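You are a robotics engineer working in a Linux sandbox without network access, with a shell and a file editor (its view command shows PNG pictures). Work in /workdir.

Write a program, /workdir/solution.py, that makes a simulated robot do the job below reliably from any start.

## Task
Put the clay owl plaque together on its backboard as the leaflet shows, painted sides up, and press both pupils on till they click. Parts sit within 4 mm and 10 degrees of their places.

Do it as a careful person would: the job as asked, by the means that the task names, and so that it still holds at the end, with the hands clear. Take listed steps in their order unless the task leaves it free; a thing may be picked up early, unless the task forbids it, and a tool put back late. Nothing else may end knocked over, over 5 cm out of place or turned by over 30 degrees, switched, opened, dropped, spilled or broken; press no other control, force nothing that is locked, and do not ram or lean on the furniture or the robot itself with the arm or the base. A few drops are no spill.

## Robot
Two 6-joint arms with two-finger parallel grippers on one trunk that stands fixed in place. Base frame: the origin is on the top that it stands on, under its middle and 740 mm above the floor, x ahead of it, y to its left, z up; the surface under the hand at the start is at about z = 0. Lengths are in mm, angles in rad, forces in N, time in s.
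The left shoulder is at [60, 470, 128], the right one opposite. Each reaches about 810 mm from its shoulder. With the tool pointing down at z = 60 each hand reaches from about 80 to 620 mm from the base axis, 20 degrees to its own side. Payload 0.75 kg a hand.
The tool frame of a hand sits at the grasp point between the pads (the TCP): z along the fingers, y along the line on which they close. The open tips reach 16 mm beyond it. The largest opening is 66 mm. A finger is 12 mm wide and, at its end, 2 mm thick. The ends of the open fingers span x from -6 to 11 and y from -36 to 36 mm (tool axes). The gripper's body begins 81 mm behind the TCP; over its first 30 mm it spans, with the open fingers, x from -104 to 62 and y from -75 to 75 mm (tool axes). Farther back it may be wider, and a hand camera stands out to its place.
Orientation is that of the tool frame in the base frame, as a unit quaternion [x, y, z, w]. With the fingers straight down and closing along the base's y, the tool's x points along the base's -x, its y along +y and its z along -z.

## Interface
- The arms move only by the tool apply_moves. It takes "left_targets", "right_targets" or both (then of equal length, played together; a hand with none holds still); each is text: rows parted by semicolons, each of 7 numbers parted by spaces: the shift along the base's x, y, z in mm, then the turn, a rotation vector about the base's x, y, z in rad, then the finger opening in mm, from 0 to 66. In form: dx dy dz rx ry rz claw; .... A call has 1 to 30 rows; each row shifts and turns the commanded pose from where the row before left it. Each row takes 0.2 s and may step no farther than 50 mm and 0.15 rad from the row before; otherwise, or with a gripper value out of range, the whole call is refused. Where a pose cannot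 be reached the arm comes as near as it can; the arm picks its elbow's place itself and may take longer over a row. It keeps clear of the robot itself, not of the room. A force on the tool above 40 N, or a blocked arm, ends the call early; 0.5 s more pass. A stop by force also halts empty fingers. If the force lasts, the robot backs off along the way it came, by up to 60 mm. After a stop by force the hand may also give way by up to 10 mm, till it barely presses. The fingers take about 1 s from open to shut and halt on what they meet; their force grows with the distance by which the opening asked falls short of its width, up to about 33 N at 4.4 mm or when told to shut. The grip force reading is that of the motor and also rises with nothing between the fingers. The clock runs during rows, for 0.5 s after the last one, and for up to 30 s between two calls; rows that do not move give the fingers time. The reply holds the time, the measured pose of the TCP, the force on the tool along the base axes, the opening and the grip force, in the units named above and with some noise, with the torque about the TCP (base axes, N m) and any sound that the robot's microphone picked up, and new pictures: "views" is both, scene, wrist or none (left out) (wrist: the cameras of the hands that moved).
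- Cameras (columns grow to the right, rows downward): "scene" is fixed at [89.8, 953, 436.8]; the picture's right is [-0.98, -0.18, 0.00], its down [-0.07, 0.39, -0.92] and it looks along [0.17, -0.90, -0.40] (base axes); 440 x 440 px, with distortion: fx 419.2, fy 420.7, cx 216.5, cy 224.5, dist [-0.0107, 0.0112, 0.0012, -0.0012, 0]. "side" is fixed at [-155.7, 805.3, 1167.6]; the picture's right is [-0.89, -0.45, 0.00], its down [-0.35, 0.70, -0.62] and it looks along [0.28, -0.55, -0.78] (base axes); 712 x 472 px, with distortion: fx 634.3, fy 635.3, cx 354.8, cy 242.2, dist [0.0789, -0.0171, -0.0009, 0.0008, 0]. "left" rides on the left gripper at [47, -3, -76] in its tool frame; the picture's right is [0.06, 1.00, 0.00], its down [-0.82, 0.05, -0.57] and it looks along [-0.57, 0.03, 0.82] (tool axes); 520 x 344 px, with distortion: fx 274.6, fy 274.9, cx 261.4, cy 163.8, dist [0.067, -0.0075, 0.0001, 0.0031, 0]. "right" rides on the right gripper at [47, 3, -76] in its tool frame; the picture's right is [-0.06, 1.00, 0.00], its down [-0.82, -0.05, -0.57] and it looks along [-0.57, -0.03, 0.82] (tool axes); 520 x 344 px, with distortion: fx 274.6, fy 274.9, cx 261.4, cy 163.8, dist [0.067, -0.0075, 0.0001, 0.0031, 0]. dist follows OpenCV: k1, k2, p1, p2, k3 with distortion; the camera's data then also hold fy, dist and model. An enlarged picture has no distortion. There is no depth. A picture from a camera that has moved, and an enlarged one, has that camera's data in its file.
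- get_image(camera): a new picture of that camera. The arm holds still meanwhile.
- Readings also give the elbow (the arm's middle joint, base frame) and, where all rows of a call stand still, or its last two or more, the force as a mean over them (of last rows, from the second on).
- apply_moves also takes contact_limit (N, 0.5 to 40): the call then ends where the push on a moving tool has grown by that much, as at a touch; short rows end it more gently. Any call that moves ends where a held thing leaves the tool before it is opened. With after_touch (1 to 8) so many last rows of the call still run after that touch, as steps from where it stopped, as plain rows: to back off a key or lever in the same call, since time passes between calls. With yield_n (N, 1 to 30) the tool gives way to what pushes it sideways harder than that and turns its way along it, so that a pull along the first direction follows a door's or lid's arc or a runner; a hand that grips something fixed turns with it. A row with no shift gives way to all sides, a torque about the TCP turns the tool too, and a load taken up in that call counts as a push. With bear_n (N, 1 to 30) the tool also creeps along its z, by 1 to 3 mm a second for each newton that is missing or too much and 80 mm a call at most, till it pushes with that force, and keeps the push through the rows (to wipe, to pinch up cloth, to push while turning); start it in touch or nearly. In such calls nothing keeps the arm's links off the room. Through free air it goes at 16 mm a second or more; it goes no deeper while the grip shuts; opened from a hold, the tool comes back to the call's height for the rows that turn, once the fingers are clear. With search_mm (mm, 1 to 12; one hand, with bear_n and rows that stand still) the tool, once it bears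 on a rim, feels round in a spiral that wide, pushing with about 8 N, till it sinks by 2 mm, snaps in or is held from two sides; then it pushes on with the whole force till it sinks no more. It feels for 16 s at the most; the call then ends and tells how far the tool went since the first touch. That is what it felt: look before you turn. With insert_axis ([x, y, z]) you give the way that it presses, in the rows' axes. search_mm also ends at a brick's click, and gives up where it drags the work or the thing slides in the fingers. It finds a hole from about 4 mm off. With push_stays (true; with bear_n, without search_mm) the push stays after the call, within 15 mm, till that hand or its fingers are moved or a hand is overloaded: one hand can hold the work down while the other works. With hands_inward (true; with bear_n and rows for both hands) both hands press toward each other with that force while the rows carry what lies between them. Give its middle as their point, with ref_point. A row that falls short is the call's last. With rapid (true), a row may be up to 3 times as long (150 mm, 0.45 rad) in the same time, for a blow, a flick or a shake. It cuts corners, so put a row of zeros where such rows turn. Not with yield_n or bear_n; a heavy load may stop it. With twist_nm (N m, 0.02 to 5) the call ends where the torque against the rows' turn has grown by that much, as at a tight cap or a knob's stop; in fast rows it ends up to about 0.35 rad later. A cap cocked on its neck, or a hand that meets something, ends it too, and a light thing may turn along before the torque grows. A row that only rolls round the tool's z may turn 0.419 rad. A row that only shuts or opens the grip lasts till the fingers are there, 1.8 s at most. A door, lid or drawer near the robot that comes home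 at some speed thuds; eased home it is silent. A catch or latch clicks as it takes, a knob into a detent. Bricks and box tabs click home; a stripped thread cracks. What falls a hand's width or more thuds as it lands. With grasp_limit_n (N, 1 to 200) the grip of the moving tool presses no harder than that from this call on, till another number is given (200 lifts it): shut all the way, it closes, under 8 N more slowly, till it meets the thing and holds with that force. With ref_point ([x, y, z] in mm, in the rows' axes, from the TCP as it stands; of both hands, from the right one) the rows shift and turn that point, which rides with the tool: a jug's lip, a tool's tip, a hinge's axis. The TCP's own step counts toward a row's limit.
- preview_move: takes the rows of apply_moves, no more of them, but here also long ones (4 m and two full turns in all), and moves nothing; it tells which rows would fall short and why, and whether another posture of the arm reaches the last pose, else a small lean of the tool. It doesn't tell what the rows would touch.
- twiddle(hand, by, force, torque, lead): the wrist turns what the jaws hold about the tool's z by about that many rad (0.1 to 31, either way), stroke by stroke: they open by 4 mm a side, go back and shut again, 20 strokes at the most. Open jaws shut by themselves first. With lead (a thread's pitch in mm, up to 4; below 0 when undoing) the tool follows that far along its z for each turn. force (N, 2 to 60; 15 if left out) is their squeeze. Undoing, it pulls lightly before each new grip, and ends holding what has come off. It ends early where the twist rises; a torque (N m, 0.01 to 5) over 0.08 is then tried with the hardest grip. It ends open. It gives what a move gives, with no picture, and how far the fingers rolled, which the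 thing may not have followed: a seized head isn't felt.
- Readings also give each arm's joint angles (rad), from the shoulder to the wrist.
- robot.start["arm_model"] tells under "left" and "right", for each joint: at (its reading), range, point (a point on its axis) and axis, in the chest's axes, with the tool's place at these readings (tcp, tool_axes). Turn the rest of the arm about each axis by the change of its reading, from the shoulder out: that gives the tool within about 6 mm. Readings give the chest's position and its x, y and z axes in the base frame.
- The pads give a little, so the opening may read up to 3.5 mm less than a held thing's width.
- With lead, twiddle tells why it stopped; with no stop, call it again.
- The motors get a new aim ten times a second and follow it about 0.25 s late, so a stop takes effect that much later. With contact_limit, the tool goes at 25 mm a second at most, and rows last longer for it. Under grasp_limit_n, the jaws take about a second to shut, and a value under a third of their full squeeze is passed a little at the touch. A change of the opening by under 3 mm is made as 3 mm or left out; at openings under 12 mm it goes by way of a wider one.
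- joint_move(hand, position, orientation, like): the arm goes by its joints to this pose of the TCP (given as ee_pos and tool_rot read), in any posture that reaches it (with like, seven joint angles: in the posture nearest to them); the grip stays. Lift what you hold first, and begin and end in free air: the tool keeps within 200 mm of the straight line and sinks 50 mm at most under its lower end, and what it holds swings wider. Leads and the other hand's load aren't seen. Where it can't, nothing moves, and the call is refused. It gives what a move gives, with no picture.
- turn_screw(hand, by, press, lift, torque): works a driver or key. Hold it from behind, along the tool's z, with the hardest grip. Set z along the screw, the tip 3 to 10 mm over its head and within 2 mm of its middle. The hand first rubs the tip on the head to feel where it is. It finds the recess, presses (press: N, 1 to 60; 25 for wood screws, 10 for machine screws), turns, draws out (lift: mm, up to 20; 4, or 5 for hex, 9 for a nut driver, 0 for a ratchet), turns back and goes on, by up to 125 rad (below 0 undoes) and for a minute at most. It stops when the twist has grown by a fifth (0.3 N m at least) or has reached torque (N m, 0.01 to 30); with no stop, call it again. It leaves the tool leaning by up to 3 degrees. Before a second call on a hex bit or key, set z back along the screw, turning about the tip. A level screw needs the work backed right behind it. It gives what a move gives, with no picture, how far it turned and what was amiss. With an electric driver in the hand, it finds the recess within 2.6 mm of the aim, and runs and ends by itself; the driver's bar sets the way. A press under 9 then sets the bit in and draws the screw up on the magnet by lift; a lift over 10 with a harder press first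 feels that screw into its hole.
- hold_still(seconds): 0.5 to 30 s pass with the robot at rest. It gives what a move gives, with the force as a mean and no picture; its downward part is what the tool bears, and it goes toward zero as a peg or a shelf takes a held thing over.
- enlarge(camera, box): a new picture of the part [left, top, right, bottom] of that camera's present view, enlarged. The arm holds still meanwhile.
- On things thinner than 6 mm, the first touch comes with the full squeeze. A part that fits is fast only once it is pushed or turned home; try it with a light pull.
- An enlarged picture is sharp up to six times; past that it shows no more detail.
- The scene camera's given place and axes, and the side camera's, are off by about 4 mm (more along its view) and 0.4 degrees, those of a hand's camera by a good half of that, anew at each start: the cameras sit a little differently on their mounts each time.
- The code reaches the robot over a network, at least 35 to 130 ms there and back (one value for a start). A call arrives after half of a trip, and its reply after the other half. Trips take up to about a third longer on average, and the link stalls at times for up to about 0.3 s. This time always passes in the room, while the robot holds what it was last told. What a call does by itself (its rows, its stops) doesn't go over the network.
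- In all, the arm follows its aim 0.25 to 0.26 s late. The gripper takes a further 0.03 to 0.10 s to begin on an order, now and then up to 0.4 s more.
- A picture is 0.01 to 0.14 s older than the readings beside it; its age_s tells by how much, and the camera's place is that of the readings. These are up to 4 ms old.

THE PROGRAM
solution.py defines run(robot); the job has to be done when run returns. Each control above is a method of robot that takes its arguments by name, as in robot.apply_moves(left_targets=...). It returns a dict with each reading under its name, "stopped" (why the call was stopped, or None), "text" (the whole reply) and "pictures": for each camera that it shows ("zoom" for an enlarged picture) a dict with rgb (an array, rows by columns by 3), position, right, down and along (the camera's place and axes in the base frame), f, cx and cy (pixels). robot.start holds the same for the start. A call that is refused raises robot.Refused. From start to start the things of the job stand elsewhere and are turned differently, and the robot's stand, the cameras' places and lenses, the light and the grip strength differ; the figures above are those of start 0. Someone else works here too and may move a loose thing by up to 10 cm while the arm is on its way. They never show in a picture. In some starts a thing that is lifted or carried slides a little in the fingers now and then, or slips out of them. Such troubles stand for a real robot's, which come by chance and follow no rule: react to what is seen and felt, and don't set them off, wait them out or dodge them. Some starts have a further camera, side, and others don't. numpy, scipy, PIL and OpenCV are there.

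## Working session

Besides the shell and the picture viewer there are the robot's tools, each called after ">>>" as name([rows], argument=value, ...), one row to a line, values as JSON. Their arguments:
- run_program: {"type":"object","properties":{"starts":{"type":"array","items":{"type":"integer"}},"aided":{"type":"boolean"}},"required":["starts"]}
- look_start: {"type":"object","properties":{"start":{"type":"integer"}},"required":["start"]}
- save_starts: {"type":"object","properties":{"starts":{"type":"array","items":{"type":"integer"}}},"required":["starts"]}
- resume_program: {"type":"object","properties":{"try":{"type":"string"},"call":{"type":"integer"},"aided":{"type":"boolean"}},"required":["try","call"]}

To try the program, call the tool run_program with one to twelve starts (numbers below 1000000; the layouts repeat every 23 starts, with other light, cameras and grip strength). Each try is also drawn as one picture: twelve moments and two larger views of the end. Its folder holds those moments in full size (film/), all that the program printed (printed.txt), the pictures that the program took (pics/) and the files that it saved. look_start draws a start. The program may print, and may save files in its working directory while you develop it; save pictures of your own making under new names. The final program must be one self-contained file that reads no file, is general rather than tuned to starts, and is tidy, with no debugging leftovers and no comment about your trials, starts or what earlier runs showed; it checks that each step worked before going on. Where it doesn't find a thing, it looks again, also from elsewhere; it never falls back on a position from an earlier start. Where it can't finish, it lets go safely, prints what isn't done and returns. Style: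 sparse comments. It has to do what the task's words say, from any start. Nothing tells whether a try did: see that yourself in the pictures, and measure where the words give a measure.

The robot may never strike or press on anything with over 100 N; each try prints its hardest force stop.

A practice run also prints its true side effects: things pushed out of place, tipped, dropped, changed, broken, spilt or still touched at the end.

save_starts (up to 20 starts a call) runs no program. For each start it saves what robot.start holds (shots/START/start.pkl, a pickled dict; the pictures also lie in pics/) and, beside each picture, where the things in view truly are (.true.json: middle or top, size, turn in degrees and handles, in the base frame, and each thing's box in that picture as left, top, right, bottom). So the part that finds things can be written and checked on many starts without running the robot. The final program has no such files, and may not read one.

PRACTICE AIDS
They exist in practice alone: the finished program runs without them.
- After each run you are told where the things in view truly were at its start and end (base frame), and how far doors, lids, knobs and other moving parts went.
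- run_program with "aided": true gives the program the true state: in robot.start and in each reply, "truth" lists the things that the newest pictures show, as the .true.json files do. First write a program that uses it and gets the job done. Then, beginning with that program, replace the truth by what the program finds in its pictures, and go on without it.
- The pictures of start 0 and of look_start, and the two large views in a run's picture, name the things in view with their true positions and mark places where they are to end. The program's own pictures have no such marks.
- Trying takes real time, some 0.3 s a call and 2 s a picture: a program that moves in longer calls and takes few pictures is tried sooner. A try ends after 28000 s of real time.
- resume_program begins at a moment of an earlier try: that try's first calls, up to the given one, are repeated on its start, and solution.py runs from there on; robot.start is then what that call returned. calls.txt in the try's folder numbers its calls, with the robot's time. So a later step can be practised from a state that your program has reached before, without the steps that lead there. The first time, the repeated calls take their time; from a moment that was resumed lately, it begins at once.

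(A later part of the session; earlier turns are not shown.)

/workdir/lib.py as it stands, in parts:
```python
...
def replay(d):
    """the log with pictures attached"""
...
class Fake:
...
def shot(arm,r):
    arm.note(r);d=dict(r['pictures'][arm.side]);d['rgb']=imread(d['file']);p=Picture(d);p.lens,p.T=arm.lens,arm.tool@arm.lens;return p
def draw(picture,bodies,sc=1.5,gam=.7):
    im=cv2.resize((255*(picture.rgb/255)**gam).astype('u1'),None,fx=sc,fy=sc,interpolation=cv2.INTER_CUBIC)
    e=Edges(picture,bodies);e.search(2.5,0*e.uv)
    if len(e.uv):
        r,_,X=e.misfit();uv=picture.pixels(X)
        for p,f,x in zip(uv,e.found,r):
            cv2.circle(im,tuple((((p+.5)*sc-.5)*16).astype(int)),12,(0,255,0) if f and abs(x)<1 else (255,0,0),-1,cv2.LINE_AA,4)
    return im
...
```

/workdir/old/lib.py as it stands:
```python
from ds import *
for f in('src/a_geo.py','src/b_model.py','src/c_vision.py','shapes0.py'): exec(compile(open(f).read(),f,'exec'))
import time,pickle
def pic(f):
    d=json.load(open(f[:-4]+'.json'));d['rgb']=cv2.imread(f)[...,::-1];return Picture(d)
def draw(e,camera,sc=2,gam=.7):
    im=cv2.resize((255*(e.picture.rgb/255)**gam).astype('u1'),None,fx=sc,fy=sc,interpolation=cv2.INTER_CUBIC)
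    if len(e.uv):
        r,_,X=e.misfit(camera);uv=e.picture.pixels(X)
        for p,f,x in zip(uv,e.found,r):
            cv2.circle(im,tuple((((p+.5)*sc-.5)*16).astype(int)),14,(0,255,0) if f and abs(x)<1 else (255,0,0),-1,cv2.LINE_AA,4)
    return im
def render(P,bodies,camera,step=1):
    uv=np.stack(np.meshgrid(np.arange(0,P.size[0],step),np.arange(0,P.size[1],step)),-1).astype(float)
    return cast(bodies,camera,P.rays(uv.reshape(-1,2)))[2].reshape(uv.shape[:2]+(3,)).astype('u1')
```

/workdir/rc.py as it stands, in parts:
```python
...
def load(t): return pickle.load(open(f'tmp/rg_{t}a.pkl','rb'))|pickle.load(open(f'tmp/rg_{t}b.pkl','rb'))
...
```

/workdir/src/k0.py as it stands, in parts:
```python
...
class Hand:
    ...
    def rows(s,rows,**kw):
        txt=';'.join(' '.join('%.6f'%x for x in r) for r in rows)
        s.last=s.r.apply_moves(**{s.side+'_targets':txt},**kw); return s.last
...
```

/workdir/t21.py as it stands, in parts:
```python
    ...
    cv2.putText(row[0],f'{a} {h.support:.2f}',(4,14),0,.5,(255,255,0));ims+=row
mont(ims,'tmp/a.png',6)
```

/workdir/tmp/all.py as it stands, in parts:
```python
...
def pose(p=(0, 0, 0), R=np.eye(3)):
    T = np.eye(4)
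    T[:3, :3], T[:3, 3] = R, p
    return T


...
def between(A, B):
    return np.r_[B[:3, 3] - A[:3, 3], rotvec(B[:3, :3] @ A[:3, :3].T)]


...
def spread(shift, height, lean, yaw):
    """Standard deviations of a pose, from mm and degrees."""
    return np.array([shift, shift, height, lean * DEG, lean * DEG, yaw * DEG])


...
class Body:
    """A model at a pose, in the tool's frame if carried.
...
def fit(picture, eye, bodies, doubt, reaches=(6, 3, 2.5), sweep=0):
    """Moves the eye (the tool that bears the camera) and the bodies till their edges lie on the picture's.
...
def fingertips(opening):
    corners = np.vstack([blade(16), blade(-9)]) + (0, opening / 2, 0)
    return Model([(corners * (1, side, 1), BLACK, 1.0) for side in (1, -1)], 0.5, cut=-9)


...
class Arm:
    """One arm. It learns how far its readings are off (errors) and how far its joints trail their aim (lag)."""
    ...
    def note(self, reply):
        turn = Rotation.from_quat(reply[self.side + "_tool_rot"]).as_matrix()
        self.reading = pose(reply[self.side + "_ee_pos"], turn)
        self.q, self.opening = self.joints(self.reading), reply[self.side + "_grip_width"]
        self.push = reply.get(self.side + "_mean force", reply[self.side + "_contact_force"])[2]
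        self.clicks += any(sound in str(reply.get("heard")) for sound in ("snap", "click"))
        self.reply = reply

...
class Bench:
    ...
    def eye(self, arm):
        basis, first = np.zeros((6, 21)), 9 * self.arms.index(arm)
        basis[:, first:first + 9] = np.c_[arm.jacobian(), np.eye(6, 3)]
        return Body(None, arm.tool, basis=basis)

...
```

```bash
cd /workdir && cat src/i_job.py
```

```text
# ---------------------------------------------------------------- the job

class Setback(Exception):
    """A step didn't work and is to be tried afresh."""


def say(*words):
    pass


class Job:
    def __init__(self, robot):
        self.bench, self.room = Bench(robot), Room()
        self.planner, self.arms = Planner(self.bench, self.room), self.bench.arms
        self.seats = [seat for step in leaflet_steps() for seat in step]
        self.backboard, self.active, self.attempt, self.outlooks = backboard(), self.arms[0], None, []
        self.surveyed, self.inspected, self.board_lost, self.fallen = False, False, False, None
        for arm in self.arms:
            picture = Picture(robot.start["pictures"][arm.side])
            picture.lens = arm.lens
            self.bench.calibrate(arm, picture)

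    # moving

    def travel(self, arm, goal):
        self.active, arm.parked = arm, False
        arm.sync()
        arm.glide(self.planner.route(arm, goal))

    def park(self, arms):
        for arm in arms:
            if not arm.parked:
                self.travel(arm, aimed(290, 430 * arm.sign, 210, 0, -0.35))
                arm.parked = True

    def go(self, arm, goal):
        self.park(other for other in self.arms if other is not arm)
        self.travel(arm, goal)

    def approach(self, arm, target, points, tolerance):
        """Comes down to the target's level with some points of the tool over their places; returns their miss."""
        for _ in range(18):
            height = arm.tool[2, 3] - target[2, 3]
            miss = norm((apply(arm.tool, points) - apply(target, points))[:, :2], axis=1).max()
            if height < -1 or height < 1.5 and miss < tolerance:
                break
            if arm.push - arm.free_push > 20:
                raise Setback("the hand has met something")
            step = 0 if miss > tolerance and height < 4.5 else np.clip(0.55 * height, 2.5, 12)
            arm.steer(raised(target, height - step))
        say("  approach", _, round(miss, 1), round(height, 1))
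        return miss

    def sink(self, arm, target, limit):
        """Lowers the tool to the target; False if something bears it up before, with limit newtons."""
        level = arm.tool[2, 3]
        while arm.tool[2, 3] > target[2, 3] + 0.6:
            behind = arm.tool[2, 3] - level
            if behind > 6 + limit or behind > 2 and arm.push - arm.free_push > limit:
                return False
            miss = between(arm.tool, target)[:3]
            step = np.r_[0.6 * (miss[:2] - np.clip(miss[:2], -0.3, 0.3)), np.clip(miss[2], -4, -1.5), 0, 0, 0]
            height = arm.tool[2, 3]
            arm.nudge(step)
            level = level + step[2] if arm.tool[2, 3] > height + 0.6 * step[2] else arm.tool[2, 3]
        return True

    def lift(self, arm, height):
        arm.glide(arm.leg(arm.tool, raised(arm.tool, height), 12))

    # looking

    def due(self):
        return collections.Counter(seat.kind for seat in self.seats if not seat.piece)

    def discard(self, piece):
        if piece in self.bench.loose:
            say("  lost sight of", piece.kind.name, piece.edges)
            self.bench.loose.remove(piece)
            self.room.forget(piece.place, 140)

    def look(self, arm, slack=0.0):
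        picture = arm.picture()
        self.bench.drift(arm)
        for piece in self.bench.update(arm, picture, slack):
            self.discard(piece)
        say("  look", arm.side[0], [(b.kind.name[:9], int(b.edges), round(float(b.support), 2)) for b in
            self.bench.plaque + [arm.held] if b and (b.edges > 15 and b.support < 0.8)])
        return picture

    def scan(self, arm, picture):
        """Notes the room and any pieces in a picture that aren't known for sure."""
        bench, due, hand = self.bench, self.due(), self.bench.hand(arm)
        known = bench.plaque + [p for p in bench.loose if p.merit > SURE and (p.edges < 25 or p.support > 0.8)]
        chart = Chart(picture, arm.table_tone, hand, known)
        fresh = []
        for piece in chart.pieces(picture, due, known + hand):
            rivals = [p for p in bench.loose if norm(p.place - piece.place) < 0.5 * max(p.kind.span, piece.kind.span)]
            if all(p.merit < piece.merit or p.support < piece.support - 0.08 for p in rivals):
                say("  found", piece.kind.name, piece.place.round(), round(piece.support, 2), round(piece.merit, 2))
                kept = next((p for p in rivals if p.kind is piece.kind), piece)
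                vars(kept).update(vars(piece), tries=kept.tries)
                bench.loose = [p for p in bench.loose if p not in rivals] + [kept]
                fresh += [kept] if kept.merit > SURE else []
        for kind in due:
            ranked = sorted((p for p in bench.loose if p.kind is kind), key=lambda p: -p.merit - (p in fresh))
            for piece in ranked[due[kind]:]:
                bench.loose.remove(piece)
                self.room.forget(piece.place, 40)
        self.room.note(Chart(picture, arm.table_tone, hand, bench.plaque + bench.loose), due)

    def find_board(self, arm, picture):
        """Looks for the board anywhere in a picture and takes the mounted pieces along to it."""
        bench, best = self.bench, None
        first, doubt, board = bench.board is None, bench.doubt, bench.board or Piece(self.backboard, np.eye(4), None)
        bench.board, places = board, {b: b.T for b in [board] + bench.mounted}
        for _, T in Chart(picture, arm.table_tone, bench.hand(arm), []).guesses(self.backboard, whole=False):
            for body in places:
                body.T = T @ inv(places[board]) @ places[body]
            bench.doubt = doubt.copy()
            bench.loosen_board(12, 6)
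            result = bench.trial(arm, picture, bench.plaque + bench.hand(arm))
            proof = sum(result[0][b].edges * (result[0][b].support - 0.6) for b in places)
            if result[0][board].seen(0.75, 100) and (not best or proof > best[0]):
                best = proof, {b: b.T for b in places}, result
        bench.doubt = doubt
        for body in places:
            body.T = (best[1] if best else places)[body]
        if best:
            bench.accept(arm, picture, *best[2])
        elif first:
            bench.board = None
        return bool(best)

    def meet_board(self, arm, views=3):
        """Looks at the board from several sides, which also shows how far the arm's readings are off."""
        bench, good = self.bench, 0
        for x, y, z, heading in ((260, 20, 205, 0), (370, 150, 190, -1.5), (300, 0, 170, 0.7), (320, 60, 230, 0),
                                 (220, 80, 230, -0.5), (400, 60, 200, -2.4), (230, -30, 200, 0.3)):
            arm.claw = WIDE
            self.go(arm, aimed(x, y * arm.sign, z, heading * arm.sign, -0.35))
            picture = arm.picture()
            bench.drift(arm)
            if not arm.calibrated:
                bench.calibrate(arm, picture)
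            if not good:
                arm.table_tone = table_tone(picture)
            result = bench.board and bench.trial(arm, picture, bench.plaque + bench.hand(arm), 10)
            if result and result[0][bench.board].seen(0.8, 100):
                bench.accept(arm, picture, *result)
            elif good or not self.find_board(arm, picture):
                say("  no board")
                continue
            good += 1
            say("  board", bench.board.T[:2, 3].round(), round(bench.board.support, 2),
                (arm.errors * np.r_[[1 / DEG] * 6, 1, 1, 1]).round(1))
            if good == views:
                self.scan(arm, picture)
                return
        if not good:
            raise Setback("the backboard is not to be seen")

    def map_outlooks(self, arm, picture):
        """Poses from which to search the table, and how well each shows each spot."""
        free = 1 - grown(picture.cover(self.bench.hand(arm)), 4).astype(np.uint8)
        free[[0, -1]] = free[:, [0, -1]] = 0
        quality = np.minimum(cv2.distanceTransform(free, cv2.DIST_L2, 3) / 45, 1)
        spots = np.dstack([Room.SPOTS[::2, ::2], np.full(Room.SPOTS[::2, ::2].shape[:2], 10)])
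        for x, y, z, heading in itertools.product((190, 260, 330, 400), range(-30, 400, 80), (190, 250), HEADINGS[::3]):
            T = aimed(x, y * arm.sign, z, heading, -0.3)
            if arm.strain(T, -np.inf) == 0 and norm(T[:2, 3] - arm.shoulder[:2]) > 220:
                X = apply(inv(T @ arm.lens), spots)
                shown = lookup(quality, picture.pixels(X)) * (X[..., 2] > 30) * (norm(X, axis=-1) < 1.8 * z + 100)
                self.outlooks.append((arm, T, shown.astype(np.float16)))

    def view(self, arm, T):
        arm.claw, self.attempt = WIDE, (arm, T)
        self.go(arm, T)
        self.attempt = None
        picture = self.look(arm, 16)
        self.scan(arm, picture)
        return picture

    def lacking(self, kinds):
        return self.due() & kinds - collections.Counter(p.kind for p in self.bench.loose)

    def search(self, kinds, views):
        """Looks round till enough pieces of these kinds are known."""
        for _ in range(views):
            if not self.lacking(kinds):
                return
            wanted = self.room.wanted()[::2, ::2]
            ranked = sorted(self.outlooks, key=lambda o: -np.sum(wanted * o[2]) * (1 + (o[0] is self.active)))
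            arm, T, shown = next((o for o in ranked if self.planner.posture(o[0], o[1:2]) < 3), ranked[0])
            self.view(arm, T)
            self.room.looked += 0.15 * cv2.resize(shown.astype(np.float32), self.room.looked.shape[::-1])

    def hunt(self, seat, place):
        """Looks for a seat's piece that has fallen near a place; if it stands on edge, also at one of its faces."""
        bench, kind = self.bench, seat.kind
        wanted = collections.Counter({kind: self.due()[kind]})

        def spy(arm, T, guess):
            say("  hunt", kind.name, place.round())
            picture = self.view(arm, T)
            self.planner.failed.append((arm, T))
            known = bench.plaque + bench.loose
            if self.lacking(wanted):
                return find_stray(picture, arm.table_tone, kind, bench.hand(arm), known, place, guess)

        for vantage in self.planner.vantages(place):
            stray = self.lacking(wanted) and spy(*vantage, self.seat_pose(seat))
            if stray and on_edge(stray.T):
                stray = spy(*self.planner.vantages(stray.place, stray.T[:3, 2])[0], stray.T)
            if stray and self.lacking(wanted):
                bench.loose.append(stray)

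    # handling

    def seat_pose(self, seat):
        if seat.host:
            return seat.host.piece.T @ inv(seat.host.T) @ seat.T
        return self.bench.board.T @ seat.T

    def take(self, piece, grasp, opening):
        arm, planned = grasp.arm, piece.T

        def place():
            unturned = rot(np.cross(planned[:3, 2], piece.T[:3, 2])) @ planned[:3, :3]
            return pose(piece.T[:3, 3], unturned) if piece.kind.round else piece.T

        arm.claw, self.attempt = opening if piece.merit > SURE else WIDE, (arm, planned @ grasp.hold)
        caution = 10 * (piece.own is FREE) + 15 * (grasp.tilt in STEEP)
        failures = sum(norm(T[:2, 3] - piece.place) < piece.kind.span for _, T in self.planner.failed)
        self.go(arm, raised(planned @ grasp.hold @ STANDOFF, caution))
        picture = self.look(arm, 36)
        self.scan(arm, picture)
        if piece not in self.bench.loose or not piece.seen(max(0.5, 0.65 - 0.05 * failures), 20):
            self.discard(piece)
            raise Setback("it isn't where it was")
        if upended(picture, piece, self.bench.hand(arm) + self.bench.plaque):
            self.fallen = piece.place
            self.discard(piece)
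            raise Setback("it lies the other way up")
        self.attempt = None
        cost, opening = self.planner.taking(grasp, place(), self.planner.relief(piece.place, 1.5, piece))
        if cost == NEVER or norm(between(planned, place()) / spread(14, 14, 10, 10)) > 1:
            raise Setback("it lies otherwise than planned for")
        arm.claw, self.attempt = opening, (arm, place() @ grasp.hold)
        arm.glide(arm.leg(arm.tool, raised(place() @ grasp.hold, 24 + caution), 16))
        self.look(arm, 4)
        if piece not in self.bench.loose:
            raise Setback("it has moved")
        target = place() @ grasp.hold
        room = (opening - grasp.width) / 2
        above = pose(12 * unit(UP - target[2, 1] * target[:3, 1])) @ target
        if self.approach(arm, above, TIP[None], min(1.5, room - 2)) > min(3.5, room - 1):
            raise Setback("the hand won't settle over it")
        if not self.sink(arm, target, 5) and arm.tool[2, 3] > target[2, 3] + 3:
            raise Setback("the fingers have landed on something")
        arm.grip(0)
        say("  gripped", arm.opening, "of", grasp.width, "miss", between(arm.tool, target)[:3].round(1))
        if not -4.5 < arm.opening - grasp.width < 2.5:
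            raise Setback("the fingers didn't close on it as they should")
        self.bench.loose.remove(piece)
        arm.held, piece.carried, piece.width, self.fallen = piece, True, grasp.width, None
        piece.T = inv(arm.tool) @ place()
        piece.T[1, 3] = inv(grasp.hold)[1, 3]
        self.lift(arm, 22)
        self.check_hold(arm)

    def check_hold(self, arm):
        """Finds how the piece sits in the fingers now, and returns the picture."""
        piece, before = arm.held, arm.held.T
        piece.own = spread(2, 2, 3, 3)
        picture = self.look(arm, 10)
        if arm.opening < piece.width - 8:
            raise Setback("it has slipped out")
        if not piece.seen(0.8, 12):
            tries = []
            backdrop = self.bench.hand(arm)[:2] + [Body(b.model, b.T, measured=False) for b in self.bench.plaque]
            slips = [pose((x, 0, z), rot_y(a * DEG)) for a in range(-45, 46, 15) for x in (-8, 0, 8) for z in (-3, 4)]
            for slip in slips + [flat(0, 0, twist * DEG) for twist in (-22, -11, 11, 22)]:
                tries.append(Body(piece.model, PADS @ slip @ inv(PADS) @ before, spread(4, 4, 8, 4), carried=True))
                fit(picture, Body(None, arm.tool), backdrop + tries[-1:], np.eye(1), (8, 4, 2.5), 12)
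            best = max(tries, key=lambda b: (b.support - 0.6) * b.edges ** 0.5)
            if best.seen(max(0.75, piece.support + 0.15 + 0.25 * norm(between(piece.T, best.T)[3:])), 12):
                piece.T, piece.support, piece.edges = best.T, best.support, best.edges
        say("  hold", (between(before, piece.T) * [1, 1, 1, 57, 57, 57]).round(1), piece.edges, round(piece.support, 2))
        return picture

    def check_board(self, arm):
        """Looks at the plaque, and at the piece held over it."""
        picture, plaque = self.check_hold(arm) if arm.held else self.look(arm, 10), self.bench.plaque
        if sum(b.edges * (b.support - 0.5) for b in plaque) < 8 and not self.find_board(arm, picture):
            self.board_lost = True
            raise Setback("the backboard isn't where it was")
        if arm.held and not arm.held.seen(0.6, 12):
            raise Setback("it sits askew in the fingers")

    def let_go(self, arm, T, own):
        """Opens the fingers; the piece is expected to come to rest at T."""
        piece, arm.held = arm.held, None
        piece.carried, piece.T, piece.own = False, T, own
        self.bench.loose.append(piece)
        arm.grip(piece.width + SLACK)

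    def set_down(self, arm, T):
        self.attempt = arm, T @ inv(arm.held.T)
        self.go(arm, raised(T, 30) @ inv(arm.held.T))
        self.check_hold(arm)
        if self.planner.posture(arm, [T @ inv(arm.held.T)]) == NEVER:
            raise Setback("it has turned in the fingers")
        self.approach(arm, raised(T, 5) @ inv(arm.held.T), TIP[None], 3)
        self.sink(arm, raised(T, 0.5) @ inv(arm.held.T), 4)
        piece, T, self.attempt = arm.held, arm.tool @ arm.held.T, None
        self.let_go(arm, flat(*T[:2, 3], yaw_of(T)), ON_TABLE)
        if lean_of(T) > 0.5:
            self.fallen = piece.place
            self.discard(piece)
        self.lift(arm, 35)

    def adopt(self, seat, piece):
        """Counts a piece as mounted if it was just seen to lie on this seat, or heard to click onto it."""
        T = self.seat_pose(seat)
        miss = between(flat(*T[:2, 3], yaw_of(piece.T if piece.kind.round else T), T[2, 3]), piece.T)
        say("  seated", (miss * [1, 1, 1, 57, 57, 57]).round(1), piece.edges, round(piece.support, 2))
        seen = piece in self.bench.loose and piece.seen(0.55, 15) and all(abs(miss) < spread(2.8, 3 + seat.snaps, 7, 9))
        if seen or self.clicked(seat):
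            piece.T = flat(*piece.T[:2, 3], yaw_of(piece.T), T[2, 3] + seat.snaps * miss[2]) if seen else T
            piece.own = spread(0.6, 1, 0.05, 1) if seat.snaps else ON_PEGS
            self.bench.loose = [p for p in self.bench.loose if p is not piece]
            self.bench.mounted.append(piece)
            seat.piece, self.fallen = piece, None
        return bool(seat.piece)

    def confirm(self, seat, piece):
        """Looks from other sides whether a piece lies on its seat."""
        self.fallen = self.seat_pose(seat)[:2, 3]
        for arm, vantage in self.planner.vantages(self.fallen):
            self.discard(piece)
            arm.claw = WIDE
            self.go(arm, vantage)
            self.check_board(arm)
            piece.T, piece.own = self.seat_pose(seat), NEAR_SEAT
            self.bench.loose.append(piece)
            self.look(arm, 6)
            if self.adopt(seat, piece):
                return
        self.discard(piece)
        raise Setback("it doesn't sit on its pegs")

    def insert(self, arm, seat, place):
        """Threads the held piece onto its pegs and lowers it as far as the fingers can go along."""
        piece = arm.held

        def tool_for(z):
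            tool = raised(place(), z - place()[2, 3]) @ inv(piece.T)
            if arm.strain(tool, self.room.wall) > 0.03 or self.planner.skyline.gap(apply(tool, BULK)) < -4:
                raise Setback("held like this, it can't be set on")
            return tool

        for _ in range(3):
            self.go(arm, self.planner.highest(arm, tool_for(HOVER), *self.planner.headroom(arm, [tool_for(HOVER)])))
            self.check_board(arm)
            if norm(between(arm.tool, tool_for(HOVER)) / spread(15, 200, 10, 10)) < 1:
                break
        for offset in (0, 0, 1.2, -1.2):
            if (arm.tool @ piece.T)[2, 3] > seat.tips + 25:
                arm.steer(tool_for(seat.tips + 20))
            arm.steer(tool_for(seat.tips + 9))
            self.check_board(arm)
            aside = pose(offset * rot_z(heading_of(arm.tool))[:, 0])
            if self.approach(arm, aside @ tool_for(seat.tips + 0.5), apply(piece.T, piece.kind.sockets), 0.8) < 1.8:
                T = place()
                drop = self.planner.drop(inv(piece.T), piece.width, T, self.planner.relief(T[:3, 3], 0.8))
                level = min(T[2, 3] + drop, seat.tips - 4)
                self.sink(arm, aside @ tool_for(level + 0.3), 9)
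                say("  sunk", (arm.tool @ piece.T)[2, 3] < level + 1, "drop", round(drop, 1), (between(T, arm.tool @ piece.T) * [1, 1, 1, 57, 57, 57]).round(1), arm.push)
                self.check_hold(arm)
                if self.clicked(seat) or (arm.tool @ piece.T)[2, 3] < max(level + 1.5, seat.tips - 5):
                    return
            self.lift(arm, seat.tips + 14 - (arm.tool @ piece.T)[2, 3])
        raise Setback("it won't go on its pegs")

    def mount(self, arm, seat):
        piece = arm.held
        piece.tries += 1
        relief = self.planner.relief(self.seat_pose(seat)[:3, 3], 0.8)
        cost, T = self.planner.seating(arm, piece.kind, inv(piece.T), piece.width, self.seat_pose(seat), relief)
        if cost == NEVER:
            raise Setback("held like this, it can't be set on")
        turn, self.attempt = inv(self.seat_pose(seat)) @ T, (arm, T @ inv(piece.T))
        self.insert(arm, seat, lambda: self.seat_pose(seat) @ turn)
        self.fallen, self.attempt = T[:2, 3], None
        self.let_go(arm, self.seat_pose(seat) @ turn, NEAR_SEAT)
        self.lift(arm, HOVER + 12 - T[2, 3])
        arm.grip(WIDE)
        self.look(arm, 6)
        if not self.adopt(seat, piece):
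            self.confirm(seat, piece)

    def clicks(self):
        return sum(arm.clicks for arm in self.arms)

    def clicked(self, seat):
        return seat.snaps and self.clicks() > seat.clicks_before

    def done(self, seat):
        return bool(seat.piece) and (not seat.snaps or self.clicked(seat))

    def press(self, seat):
        """Pushes on a pupil, with the fingertips a little apart, till it clicks."""
        pupil = seat.piece
        arm, tool = self.planner.pressing(pupil)
        before, arm.claw, self.attempt = pupil.T[:3, 3], WIDE, (arm, tool)
        self.go(arm, tool @ STANDOFF)
        self.check_board(arm)
        if pupil.edges >= 15 and pupil.support < 0.45:
            self.bench.mounted.remove(pupil)
            seat.piece, self.attempt = None, None
            return self.confirm(seat, pupil)
        arm.grip(7)
        arm.glide(arm.leg(arm.tool, raised(pose(pupil.T[:3, 3] - before) @ tool, 16), 16))
        self.check_board(arm)
        tool = pose(pupil.T[:3, 3] - before) @ tool
        if self.approach(arm, raised(tool, 5), TIP[None], 0.8) > 1.8:
            raise Setback("the hand won't settle over it")
        self.sink(arm, raised(tool, -2), 4)
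        seat.presses += 1
        for _ in range(24):
            miss = between(tool, arm.tool)
            say("  dome", miss[:3].round(1), arm.reply[arm.side + "_mean force"], arm.opening)
            if self.done(seat) or norm(miss[:2]) > 4.5 or miss[2] < -5:
                break
            # A slow push may meet the force stop too early, as that counts the joints' friction too.
            if seat.presses > 1 and miss[2] < 2 and arm.push > 12:
                arm.bear(min(10 + 4 * seat.presses, 26))
                break
            arm.bear(2)
        self.lift(arm, 30)
        if not self.done(seat):
            raise Setback("it hasn't clicked")

    def drag(self, piece):
        """Slides a piece that the fingers can't get round to where they can."""
        cost, way = self.planner.shift(piece)
        options = [o for o in self.planner.touches(piece, piece.T) if o[0] + cost < NEVER
                   and self.planner.posture(o[1], [pose(way) @ o[2]]) < NEVER]
        if not options:
            return False
        _, arm, tool = options[0]
        say("drag", piece.kind.name, cost, way, options[0][0], lean_of(tool @ DOWN))
        before, arm.claw, self.attempt = piece.place, WIDE, (arm, tool)
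        self.go(arm, raised(tool @ STANDOFF, 10))
        self.look(arm, 36)
        if piece not in self.bench.loose or norm(piece.place - before) > 12:
            raise Setback("it isn't where it was")
        tool = flat(*piece.place - before) @ tool
        arm.grip(0)
        arm.glide(arm.leg(arm.tool, raised(tool, 24), 16))
        self.approach(arm, raised(tool, 12), TIP[None], 3)
        self.sink(arm, raised(tool, 3), 3)
        arm.wipe(way, 3)
        self.lift(arm, 50)
        arm.grip(WIDE)
        self.bench.loose.remove(piece)
        self.scan(arm, self.look(arm, 16))
        self.fallen = before + way[:2]
        self.room.forget(before, 90)
        return True

    def fetch(self, seat):
        """Takes up a piece for this seat, or else moves one to where it can be taken as needed."""
        if self.fallen is not None:
            self.hunt(seat, self.fallen)
        self.search(collections.Counter([seat.kind]), 8)
        T, pieces = self.seat_pose(seat), [p for p in self.bench.loose if p.kind is seat.kind]
        if not pieces:
            self.fallen = self.bench.board.place if self.fallen is None else self.fallen
            raise Setback("it can't be found")
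        strays = [p for p in pieces if p.own is FREE]
        if any(self.adopt(seat, p) for p in strays):
            return
        plans = [self.planner.choose(p, T) for p in strays or pieces]
        cost, piece, grasp, opening, spot = min(plans, key=lambda p: p.cost + norm(p.piece.place - T[:2, 3]) / 200)
        if cost > 24 and self.drag(piece):
            return
        if cost == NEVER:
            self.discard(piece)
            raise Setback("it can't be reached")
        say(seat.kind.name, round(cost, 1), grasp.arm.side, "tilt", round(grasp.tilt / DEG), "open", opening,
            "relay" if spot is not None else "")
        self.take(piece, grasp, opening)
        if spot is not None:
            self.set_down(grasp.arm, spot)

    def put_aside(self, arm):
        cost, spot = self.planner.resting(arm, arm.held, inv(arm.held.T), arm.tool[:2, 3])
        if cost == NEVER:
            raise Setback("there is no place to set it down")
        self.set_down(arm, spot)

    def recover(self):
        """Gets the hand clear after a setback; a piece that has failed twice to go on is put aside."""
        arm = self.active
        self.bench.loose = [p for p in self.bench.loose if p.own is not NEAR_SEAT]
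        arm.send([arm.aim])
        if arm.held and arm.opening < arm.held.width - 8:
            self.fallen = (arm.tool @ arm.held.T @ pose(arm.held.model.middle))[:2, 3]
            self.room.forget(self.fallen, 140)
            say("  dropped", arm.held.kind.name, arm.tool[:3, 3].round())
            arm.held = None
        if not arm.held:
            arm.grip(max(arm.opening + 6, arm.claw))
        self.lift(arm, np.clip(100 - arm.tool[2, 3], 0, 45))
        if self.board_lost:
            self.meet_board(next(a for a in (arm, *self.arms) if not a.held), 2)
            self.board_lost = False
        if arm.held and arm.held.tries % 2 == 0:
            self.put_aside(arm)

    def insist(self, what, step, done, tries):
        """Repeats a step till something is done; whatever goes wrong, the hand gets clear and tries afresh."""
        trouble, reason = False, "it took too many attempts"
        for _ in range(tries):
            try:
                if trouble:
                    self.recover()
                    trouble = False
                if not done():
                    step()
                if done():
                    return
            except Exception as error:
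                say("  SETBACK", error, "" if isinstance(error, (Setback, Halted)) else traceback.format_exc())
                self.planner.failed += [self.attempt] if self.attempt else []
                trouble, reason, self.attempt = True, error, None
        raise Setback(f"{what}: {reason}")

    def survey(self):
        for arm in self.arms:
            if not any(o[0] is arm for o in self.outlooks):
                self.meet_board(arm)
                self.map_outlooks(arm, arm.picture())
        self.view(self.arms[1], aimed(330, -320, 230, -PI / 2, -0.3))
        self.search(self.due(), 30)
        self.surveyed = True

    def advance(self, seat):
        holder = next((arm for arm in self.arms if arm.held), None)
        self.planner.skyline = self.planner.overview()
        if seat.piece:
            self.press(seat)
        elif holder:
            self.mount(holder, seat)
        else:
            self.fetch(seat)

    def fill(self, seat):
        seat.clicks_before = self.clicks()
        self.insist(seat.kind.name, lambda: self.advance(seat), lambda: self.done(seat), 20)

    def inspect(self):
        """Looks over the plaque from three sides; a piece that has left its seat is due again."""
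        supports = collections.defaultdict(list)
        for arm, vantage in self.planner.vantages(self.bench.board.place):
            arm.claw = WIDE
            self.go(arm, vantage)
            self.check_board(arm)
            for seat in self.seats:
                supports[seat] += [seat.piece.support] if seat.piece.edges >= 25 else []
        for seat in self.seats:
            say("  last look", seat.kind.name, np.round(supports[seat], 2))
            if max(supports[seat], default=1) < 0.3:
                self.bench.mounted.remove(seat.piece)
                seat.piece = None
        self.inspected = True

    def assemble(self):
        self.insist("the first look round", self.survey, lambda: self.surveyed, 6)
        for seat in self.seats:
            self.fill(seat)
        self.insist("the last look", self.inspect, lambda: self.inspected, 3)
        for seat in self.seats:
            if not seat.piece:
                self.fill(seat)

    def clear(self):
        for arm in self.arms:
            if arm.held:
                self.put_aside(arm)
        self.park(self.arms)

    def withdraw(self):
        """Lets go of what is held and takes the hands away."""
        try:
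            self.insist("clearing the hands", self.clear, lambda: all(a.parked and not a.held for a in self.arms), 5)
        finally:
            for arm in self.arms:
                if arm.held:
                    self.sink(arm, raised(arm.tool, -apply(arm.tool @ arm.held.T, arm.held.kind.sole)[:, 2].min()), 4)
                    arm.grip(arm.opening + 2 * SLACK)
                    self.lift(arm, 60)


def run(robot):
    job = Job(robot)
    for stage in (job.assemble, job.withdraw):
        try:
            stage()
        except Exception as error:
            print("Stopped at", error)
            say(traceback.format_exc())
    left = [seat.kind.name for seat in job.seats if not job.done(seat)]
    print("Not done: " + ", ".join(left) if left else "The owl is put together and both pupils have clicked.")
```

```bash
cd /workdir && sed -n 160,204p src/d_shapes.py && ls runs/045_start96 runs/045_start96/pics | head -30 && ls shots | wc -l && ls runs | wc -l && cat src/a_geo.py | sed -n 1,98p
```

```text
            + [Seat(rings, x, EYE_Y, 2, EYE_PEGS) for x, _ in EYES],
            [Seat(pupils, x, EYE_Y, 3, EYE_PEGS) for x, _ in EYES]]


TIP = np.array([4.35, 0, 16.0])
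PADS = pose(TIP - 4 * UP)


def blade(z, margin=0.0):
    """The corners of a cut through the finger on the +y side, at no opening."""
    k = (16 - z) / 25.06
    corners = np.array([(-0.69, -0.15), (9.38, -0.15), (9.38, 1.15), (-0.69, 1.15)])
    corners += k * np.array([(-8.56, 2.27), (5.32, 2.95), (4.94, 11.32), (-8.56, 11.32)])
    return np.c_[corners + margin * np.array([(-1, -1), (1, -1), (1, 1), (-1, 1)]), np.full(4, z + margin)]


def finger_models():
    knuckle = [(25 + x, y, z - 51) for x, z, _ in rim(0, 0, 7, 0, 12) for y in (6, 26)]
    knuckle += [(x, y, -70) for x in (-10, 20) for y in (5, 28)]
    root = [(x, y, -72) for x in (-26, 10) for y in (5, 26)]
    parts = [(np.vstack([blade(16, 0.4), blade(-40, 0.4), root]), BLACK, 1.0), (np.array(knuckle), BLACK, 1.0)]
    return [Model([(c * (1, side, 1), *look) for c, *look in parts], 50) for side in (1, -1)]


def fingertips(opening):
    corners = np.vstack([blade(16), blade(-9)]) + (0, opening / 2, 0)
    return Model([(corners * (1, side, 1), BLACK, 1.0) for side in (1, -1)], 0.5, cut=-9)


BULK = np.array([(x, y, z) for x in np.linspace(-104, 62, 7) for y in np.linspace(-75, 75, 5) for z in (-81, -111)
                 if x > -60 or abs(y) < 40]
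                + list(itertools.product((-140, -110, 55), (-35, 0, 35), (-110, -145, -185))))


@functools.cache
def finger_points(opening):
    cuts = [blade(z) for z in (*range(16, 3, -1), *range(2, -30, -3), -36, -45)]
    side = np.array([a + t * (b - a) for c in cuts for a, b in (c[:2], c[2:]) for t in np.linspace(0, 1, 7)])
    side[:, 1] += opening / 2
    return np.vstack([side, side * (1, -1, 1)])


def hand_points(opening):
    """Points on the fingers and on the gripper's bulk, in the tool's frame."""
    return np.vstack([finger_points(opening), BULK])
runs/045_start96:
calls.txt
ck.pkl
film
film.png
log.pkl
looks.pkl
pics
printed.txt
say.txt
solution.py

runs/045_start96/pics:
000_left.json
000_left.png
000_right.json
000_right.png
000_scene.json
000_scene.png
000_side.json
000_side.png
006_left.json
006_left.png
009_left.json
009_left.png
012_left.json
012_left.png
013_left.json
013_left.png
017_right.json
32
151
"""Puts the clay owl plaque together.

The hands' cameras fit models of the pieces, the backboard and the fingers to every picture, which gives the things'
places and the arms' errors. Each piece is taken up, threaded onto its pegs and checked; the pupils are pressed till
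they click.
"""
import collections
import copy
import functools
import itertools

import cv2
import numpy as np
from scipy.ndimage import gaussian_filter1d
from scipy.spatial import ConvexHull
from scipy.spatial.transform import Rotation

PI = np.pi
DEG = PI / 180
UP = np.array([0.0, 0.0, 1.0])
norm = np.linalg.norm


# ---------------------------------------------------------------- poses

def rot(vector):
    return cv2.Rodrigues(np.asarray(vector, float))[0]


def rotvec(R):
    return Rotation.from_matrix(R[:3, :3]).as_rotvec()


def rot_z(a):
    c, s = np.cos(a), np.sin(a)
    return np.array([[c, -s, 0], [s, c, 0], [0, 0, 1.0]])


def rot_y(a):
    c, s = np.cos(a), np.sin(a)
    return np.array([[c, 0, s], [0, 1.0, 0], [-s, 0, c]])


def pose(p=(0, 0, 0), R=np.eye(3)):
    T = np.eye(4)
    T[:3, :3], T[:3, 3] = R, p
    return T


def flat(x, y, yaw=0.0, z=0.0):
    return pose((x, y, z), rot_z(yaw))


def inv(T):
    return pose(-T[:3, :3].T @ T[:3, 3], T[:3, :3].T)


def apply(T, points):
    return np.asarray(points, float) @ T[:3, :3].T + T[:3, 3]


def nudged(T, step):
    """T shifted by step[:3] and turned about its own origin by step[3:], in the outer axes."""
    return pose(T[:3, 3] + step[:3], rot(step[3:]) @ T[:3, :3])


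def between(A, B):
    return np.r_[B[:3, 3] - A[:3, 3], rotvec(B[:3, :3] @ A[:3, :3].T)]


def raised(T, dz):
    return pose(dz * UP) @ T


def yaw_of(T):
    return np.arctan2(T[1, 0] - T[0, 1], T[0, 0] + T[1, 1])


def lean_of(T):
    return np.arccos(np.clip(T[2, 2], -1, 1))


def on_edge(T):
    return abs(T[2, 2]) < 0.5


def wrap(a):
    return (a + PI) % (2 * PI) - PI


def unit(v):
    return v / np.maximum(norm(v, axis=-1, keepdims=True), 1e-9)


def spread(shift, height, lean, yaw):
    """Standard deviations of a pose, from mm and degrees."""
    return np.array([shift, shift, height, lean * DEG, lean * DEG, yaw * DEG])
```

```bash
cd /workdir && cat > t27.py <<'E'
from lib import *
import sys
def calib(arm,picture):
    tips = Body(fingertips(arm.opening), np.eye(4), spread(3, 3, 0.3, 0.3), carried=True)
    fit(picture, Body(None, arm.tool), [tips], np.eye(1), (8, 4, 2.5, 2), 16)
    return tips
L=replay('runs/045_start96')
ims=[]
for side in ('left','right'):
    arm=Arm(Fake(L[0][3]),side);k=0
    for n,name,kw,r,t in L:
        if side in r['pictures'] and r[side+'_grip_width']>64:
            p=shot(arm,r);tips=calib(arm,p)
            print(side,n,arm.opening,tips.edges,round(tips.support,2),between(np.eye(4),tips.T)*[1,1,1,57,57,57])
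            if k<2: ims.append(draw(p,[tips],1.5))
            k+=1
            if k>9:break
cv2.imwrite('tmp/a.png',np.vstack([np.hstack(ims[:2]),np.hstack(ims[2:4])])[...,::-1])
E
python3 t27.py
```

```text
left 0 66.0 154 0.99 [ 0.4  0.3  0.3 -0.  -0.   0.1]
left 5 66.0 151 0.92 [ 0.4  0.3  0.4 -0.1  0.   0.1]
left 7 66.0 152 0.99 [ 0.4  0.3  0.3 -0.  -0.   0.1]
left 9 66.0 151 1.0 [ 0.4  0.3  0.3  0.  -0.   0.2]
left 10 66.0 151 1.0 [ 0.4  0.3  0.3  0.  -0.   0.2]
left 31 66.0 149 0.99 [0.4 0.3 0.3 0.  0.  0.2]
left 33 66.0 150 0.97 [ 0.4  0.3  0.3 -0.  -0.   0.1]
left 35 66.0 152 0.99 [ 0.4  0.3  0.3 -0.  -0.   0.1]
left 37 66.0 152 0.99 [ 0.4  0.3  0.3 -0.   0.   0.1]
left 39 66.0 148 0.99 [ 0.4  0.3  0.3 -0.   0.   0.2]
right 0 66.0 153 0.71 [ 5.3  1.5 -2.2 -0.1  0.   0.4]
right 13 66.0 155 0.7 [ 5.3  1.4 -2.5 -0.1 -0.   0.3]
right 15 66.0 155 0.62 [ 4.8  1.9 -0.5 -0.1 -0.   0.5]
right 17 66.0 157 0.71 [ 5.5  1.3 -3.  -0.1  0.   0.3]
right 19 66.0 153 0.73 [ 5.6  1.2 -3.4 -0.1  0.   0.3]
right 20 66.0 151 0.74 [ 5.6  1.1 -3.5 -0.1  0.   0.3]
right 22 66.0 157 0.71 [ 5.4  1.3 -2.7 -0.1  0.   0.3]
right 24 66.0 160 0.68 [ 5.4  1.3 -2.7 -0.1  0.   0.3]
right 27 66.0 160 0.71 [ 5.5  1.2 -3.  -0.1 -0.   0.3]
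right 352 65.5 163 0.7 [ 5.8 -1.1 -4.   0.1 -0.  -0.3]
```

View /workdir/tmp/a.png

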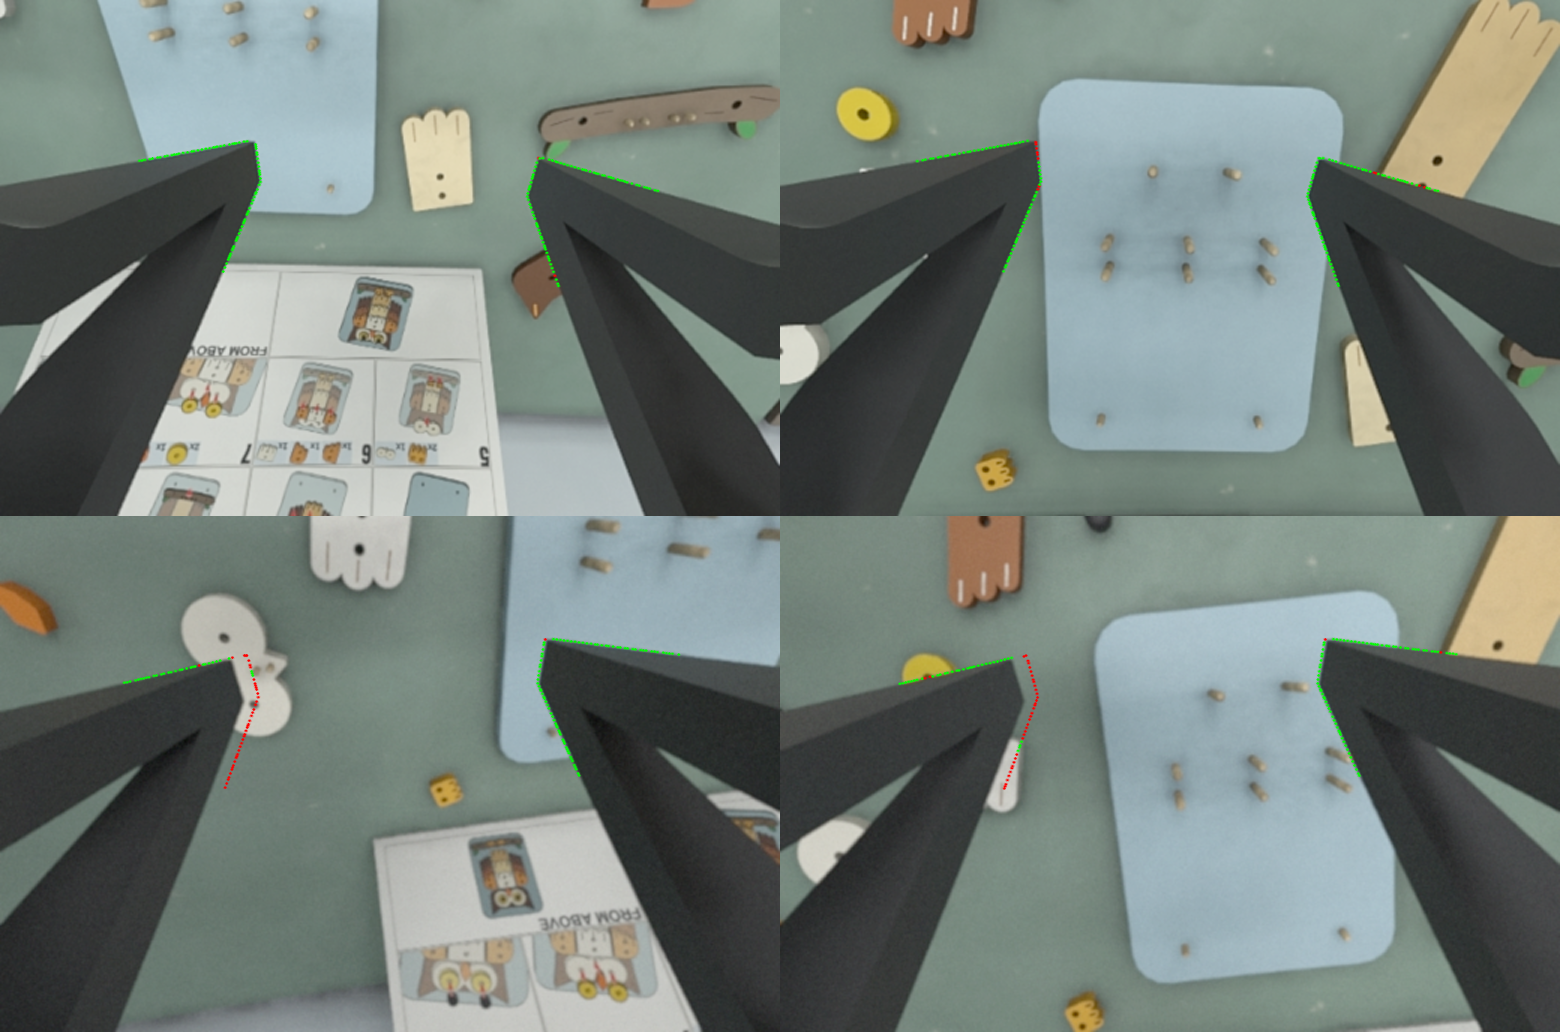

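```bash
cd /workdir && cat > t27.py <<'E'
from lib import *
import sys,os
def calib(arm,picture,depths):
    tries=[]
    for d in depths:
        tips = Body(fingertips(arm.opening), pose(d*arm.lens[:3,2]), spread(3, 3, 0.3, 0.3), carried=True)
        fit(picture, Body(None, arm.tool), [tips], np.eye(1), (8, 4, 2.5, 2), 16)
        tries.append(tips)
    return tries
seen=set();rows=[]
for d in sorted(glob.glob('runs/*_start*'))+sorted(glob.glob('shots/*')):
    s=d.split('start')[-1] if 'runs' in d else d.split('/')[-1]
    if s in seen: continue
    for side in ('left','right'):
        fs=sorted(glob.glob(d+'/pics/*_%s.json'%side))
        if not fs: continue
        f=fs[0]
        if not os.path.basename(f).startswith('000'): print('?',f)
        j=json.load(open(f))
        if not rows: print(j)
        rows.append((s,side,f))
    seen.add(s)
print(len(rows));pickle.dump(rows,open('tmp/startpics.pkl','wb'))
E
python3 t27.py; sed -n 1,60p src/dev.py; ls shots/1001 shots/1001/pics; head -c 600 runs/046_start103/calls.txt
```

```text
{'position': [294.6, 90.8, 287.8], 'right': [-0.0596, 0.9981, 0.0129], 'down': [0.8205, 0.0416, 0.5701], 'along': [0.5685, 0.0445, -0.8215], 'f': 274.6, 'cx': 261.4, 'cy': 163.8, 'fy': 274.9, 'dist': [0.067, -0.0075, 0.0001, 0.0031, 0], 'model': 'radial', 'age_s': 0.036}
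248
import pickle, time as _time, traceback, io, base64, zlib
np.set_printoptions(suppress=True,linewidth=200)
_out=[];_R=[]
def say(*w):
    if not _out: _out.append(open('say.txt','w'))
    print(_R[0].n if _R else '',*w,file=_out[0],flush=True)
class Logged:
    """development wrapper: records every call"""
    def __init__(s, robot):
        s._r=robot; s.start=robot.start; s.Refused=robot.Refused; s.n=0; _R.append(s)
        s.f=open('log.pkl','wb'); s._dump('start',{},robot.start)
    def _dump(s,name,kw,r):
        d={k:v for k,v in r.items() if k!='pictures'}
        d['pictures']={c:{k:v for k,v in p.items() if k!='rgb'} for c,p in (r.get('pictures') or {}).items()}
        pickle.dump((s.n,name,kw,d,_time.time()),s.f); s.f.flush()
    def __getattr__(s,name):
        fn=getattr(s._r,name)
        def call(**kw):
            s.n+=1
            r=fn(**kw); s._dump(name,kw,r); return r
        return call
_update=Bench.update;_looks=[]
def _upd(s,arm,picture,*a,**k):
    if not _looks: _looks.append(open('looks.pkl','wb'))
    def state(): return [(b.kind.name,b.T,b.own,w,int(b.edges),float(b.support)) for w,l in(('board',[s.board]),('mounted',s.mounted),('loose',s.loose),('held',[arm.held])) for b in l if b]
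    before=state(),s.doubt.copy(),[x.errors for x in s.arms];r=_update(s,arm,picture,*a,**k)
    pickle.dump((arm.robot.n,arm.side,arm.lens,picture.T,before,state(),a,getattr(arm,'table_tone',None)),_looks[0]);_looks[0].flush();return r
Bench.update=_upd
def _freeze(job):
    kinds={s.kind.name:s.kind for s in job.seats};kinds['backboard']=job.backboard
    ids={id(k):('kind',n) for n,k in kinds.items()}|{id(k.model):('model',n) for n,k in kinds.items()}
    ids|={id(job.arms[0].robot):('robot',0),id(job.outlooks):('list',0)}|{id(a.reply):('list',0) for a in job.arms}
    class P(pickle.Pickler):
        def persistent_id(s,o):
            if isinstance(o,type) and globals().get(o.__name__) is o: return ('class',o.__name__)
            return ids.get(id(o))
        def reducer_override(s,o):
            if globals().get(type(o).__name__) is type(o): return object.__new__,(type(o),),vars(o)
            return NotImplemented
    f=io.BytesIO();P(f).dump(job);return zlib.compress(f.getvalue())
def _thaw(data,robot):
    kinds={s.kind.name:s.kind for st in leaflet_steps() for s in st};kinds['backboard']=backboard()
    class U(pickle.Unpickler):
        def persistent_load(s,p): return {'class':globals().get,'kind':kinds.get,'model':lambda n:kinds[n].model,'robot':lambda n:robot,'list':lambda n:[]}[p[0]](p[1])
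    return U(io.BytesIO(zlib.decompress(data))).load()
_fill=Job.fill;_ck={}
def _f(s,seat):
    _ck[_R[0].n]=_freeze(s);pickle.dump(_ck,open('ck.pkl','wb'));say('== seat',s.seats.index(seat),seat.kind.name,'t',s.active.reply and s.active.reply['time'])
    return _fill(s,seat)
Job.fill=_f
CK=None
def resumed(job):
    for seat in job.seats:
        if not job.done(seat): job.fill(seat)
    job.park(job.arms)
_run=run
def run(robot):
    robot=Logged(robot)
    try:
        if CK:
shots/1001:
pics
start.pkl

shots/1001/pics:
000_left.json
000_left.png
000_left.true.json
000_right.json
000_right.png
000_right.true.json
000_scene.json
000_scene.png
000_scene.true.json
000_side.json
000_side.png
000_side.true.json
1 1.2 s joint_move
2 3.4 s apply_moves
3 4.1 s joint_move
4 8.7 s apply_moves
5 9.5 s apply_moves
6 14.6 s apply_moves
7 15.4 s apply_moves
8 20.5 s apply_moves
9 21.3 s apply_moves
10 23.7 s apply_moves
11 28.0 s apply_moves
12 32.0 s apply_moves
13 32.8 s apply_moves
14 37.1 s apply_moves
15 37.9 s apply_moves
16 42.9 s apply_moves
17 43.7 s apply_moves
18 45.0 s apply_moves
19 48.8 s apply_moves
20 49.6 s apply_moves
21 54.9 s apply_moves
22 55.7 s apply_moves
23 61.7 s apply_moves
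24 62.5 s apply_moves
25 68.0 s apply_moves
26 68.7 s apply_moves
27 76.3 s apply_moves
28 79.1 s apply_moves
```

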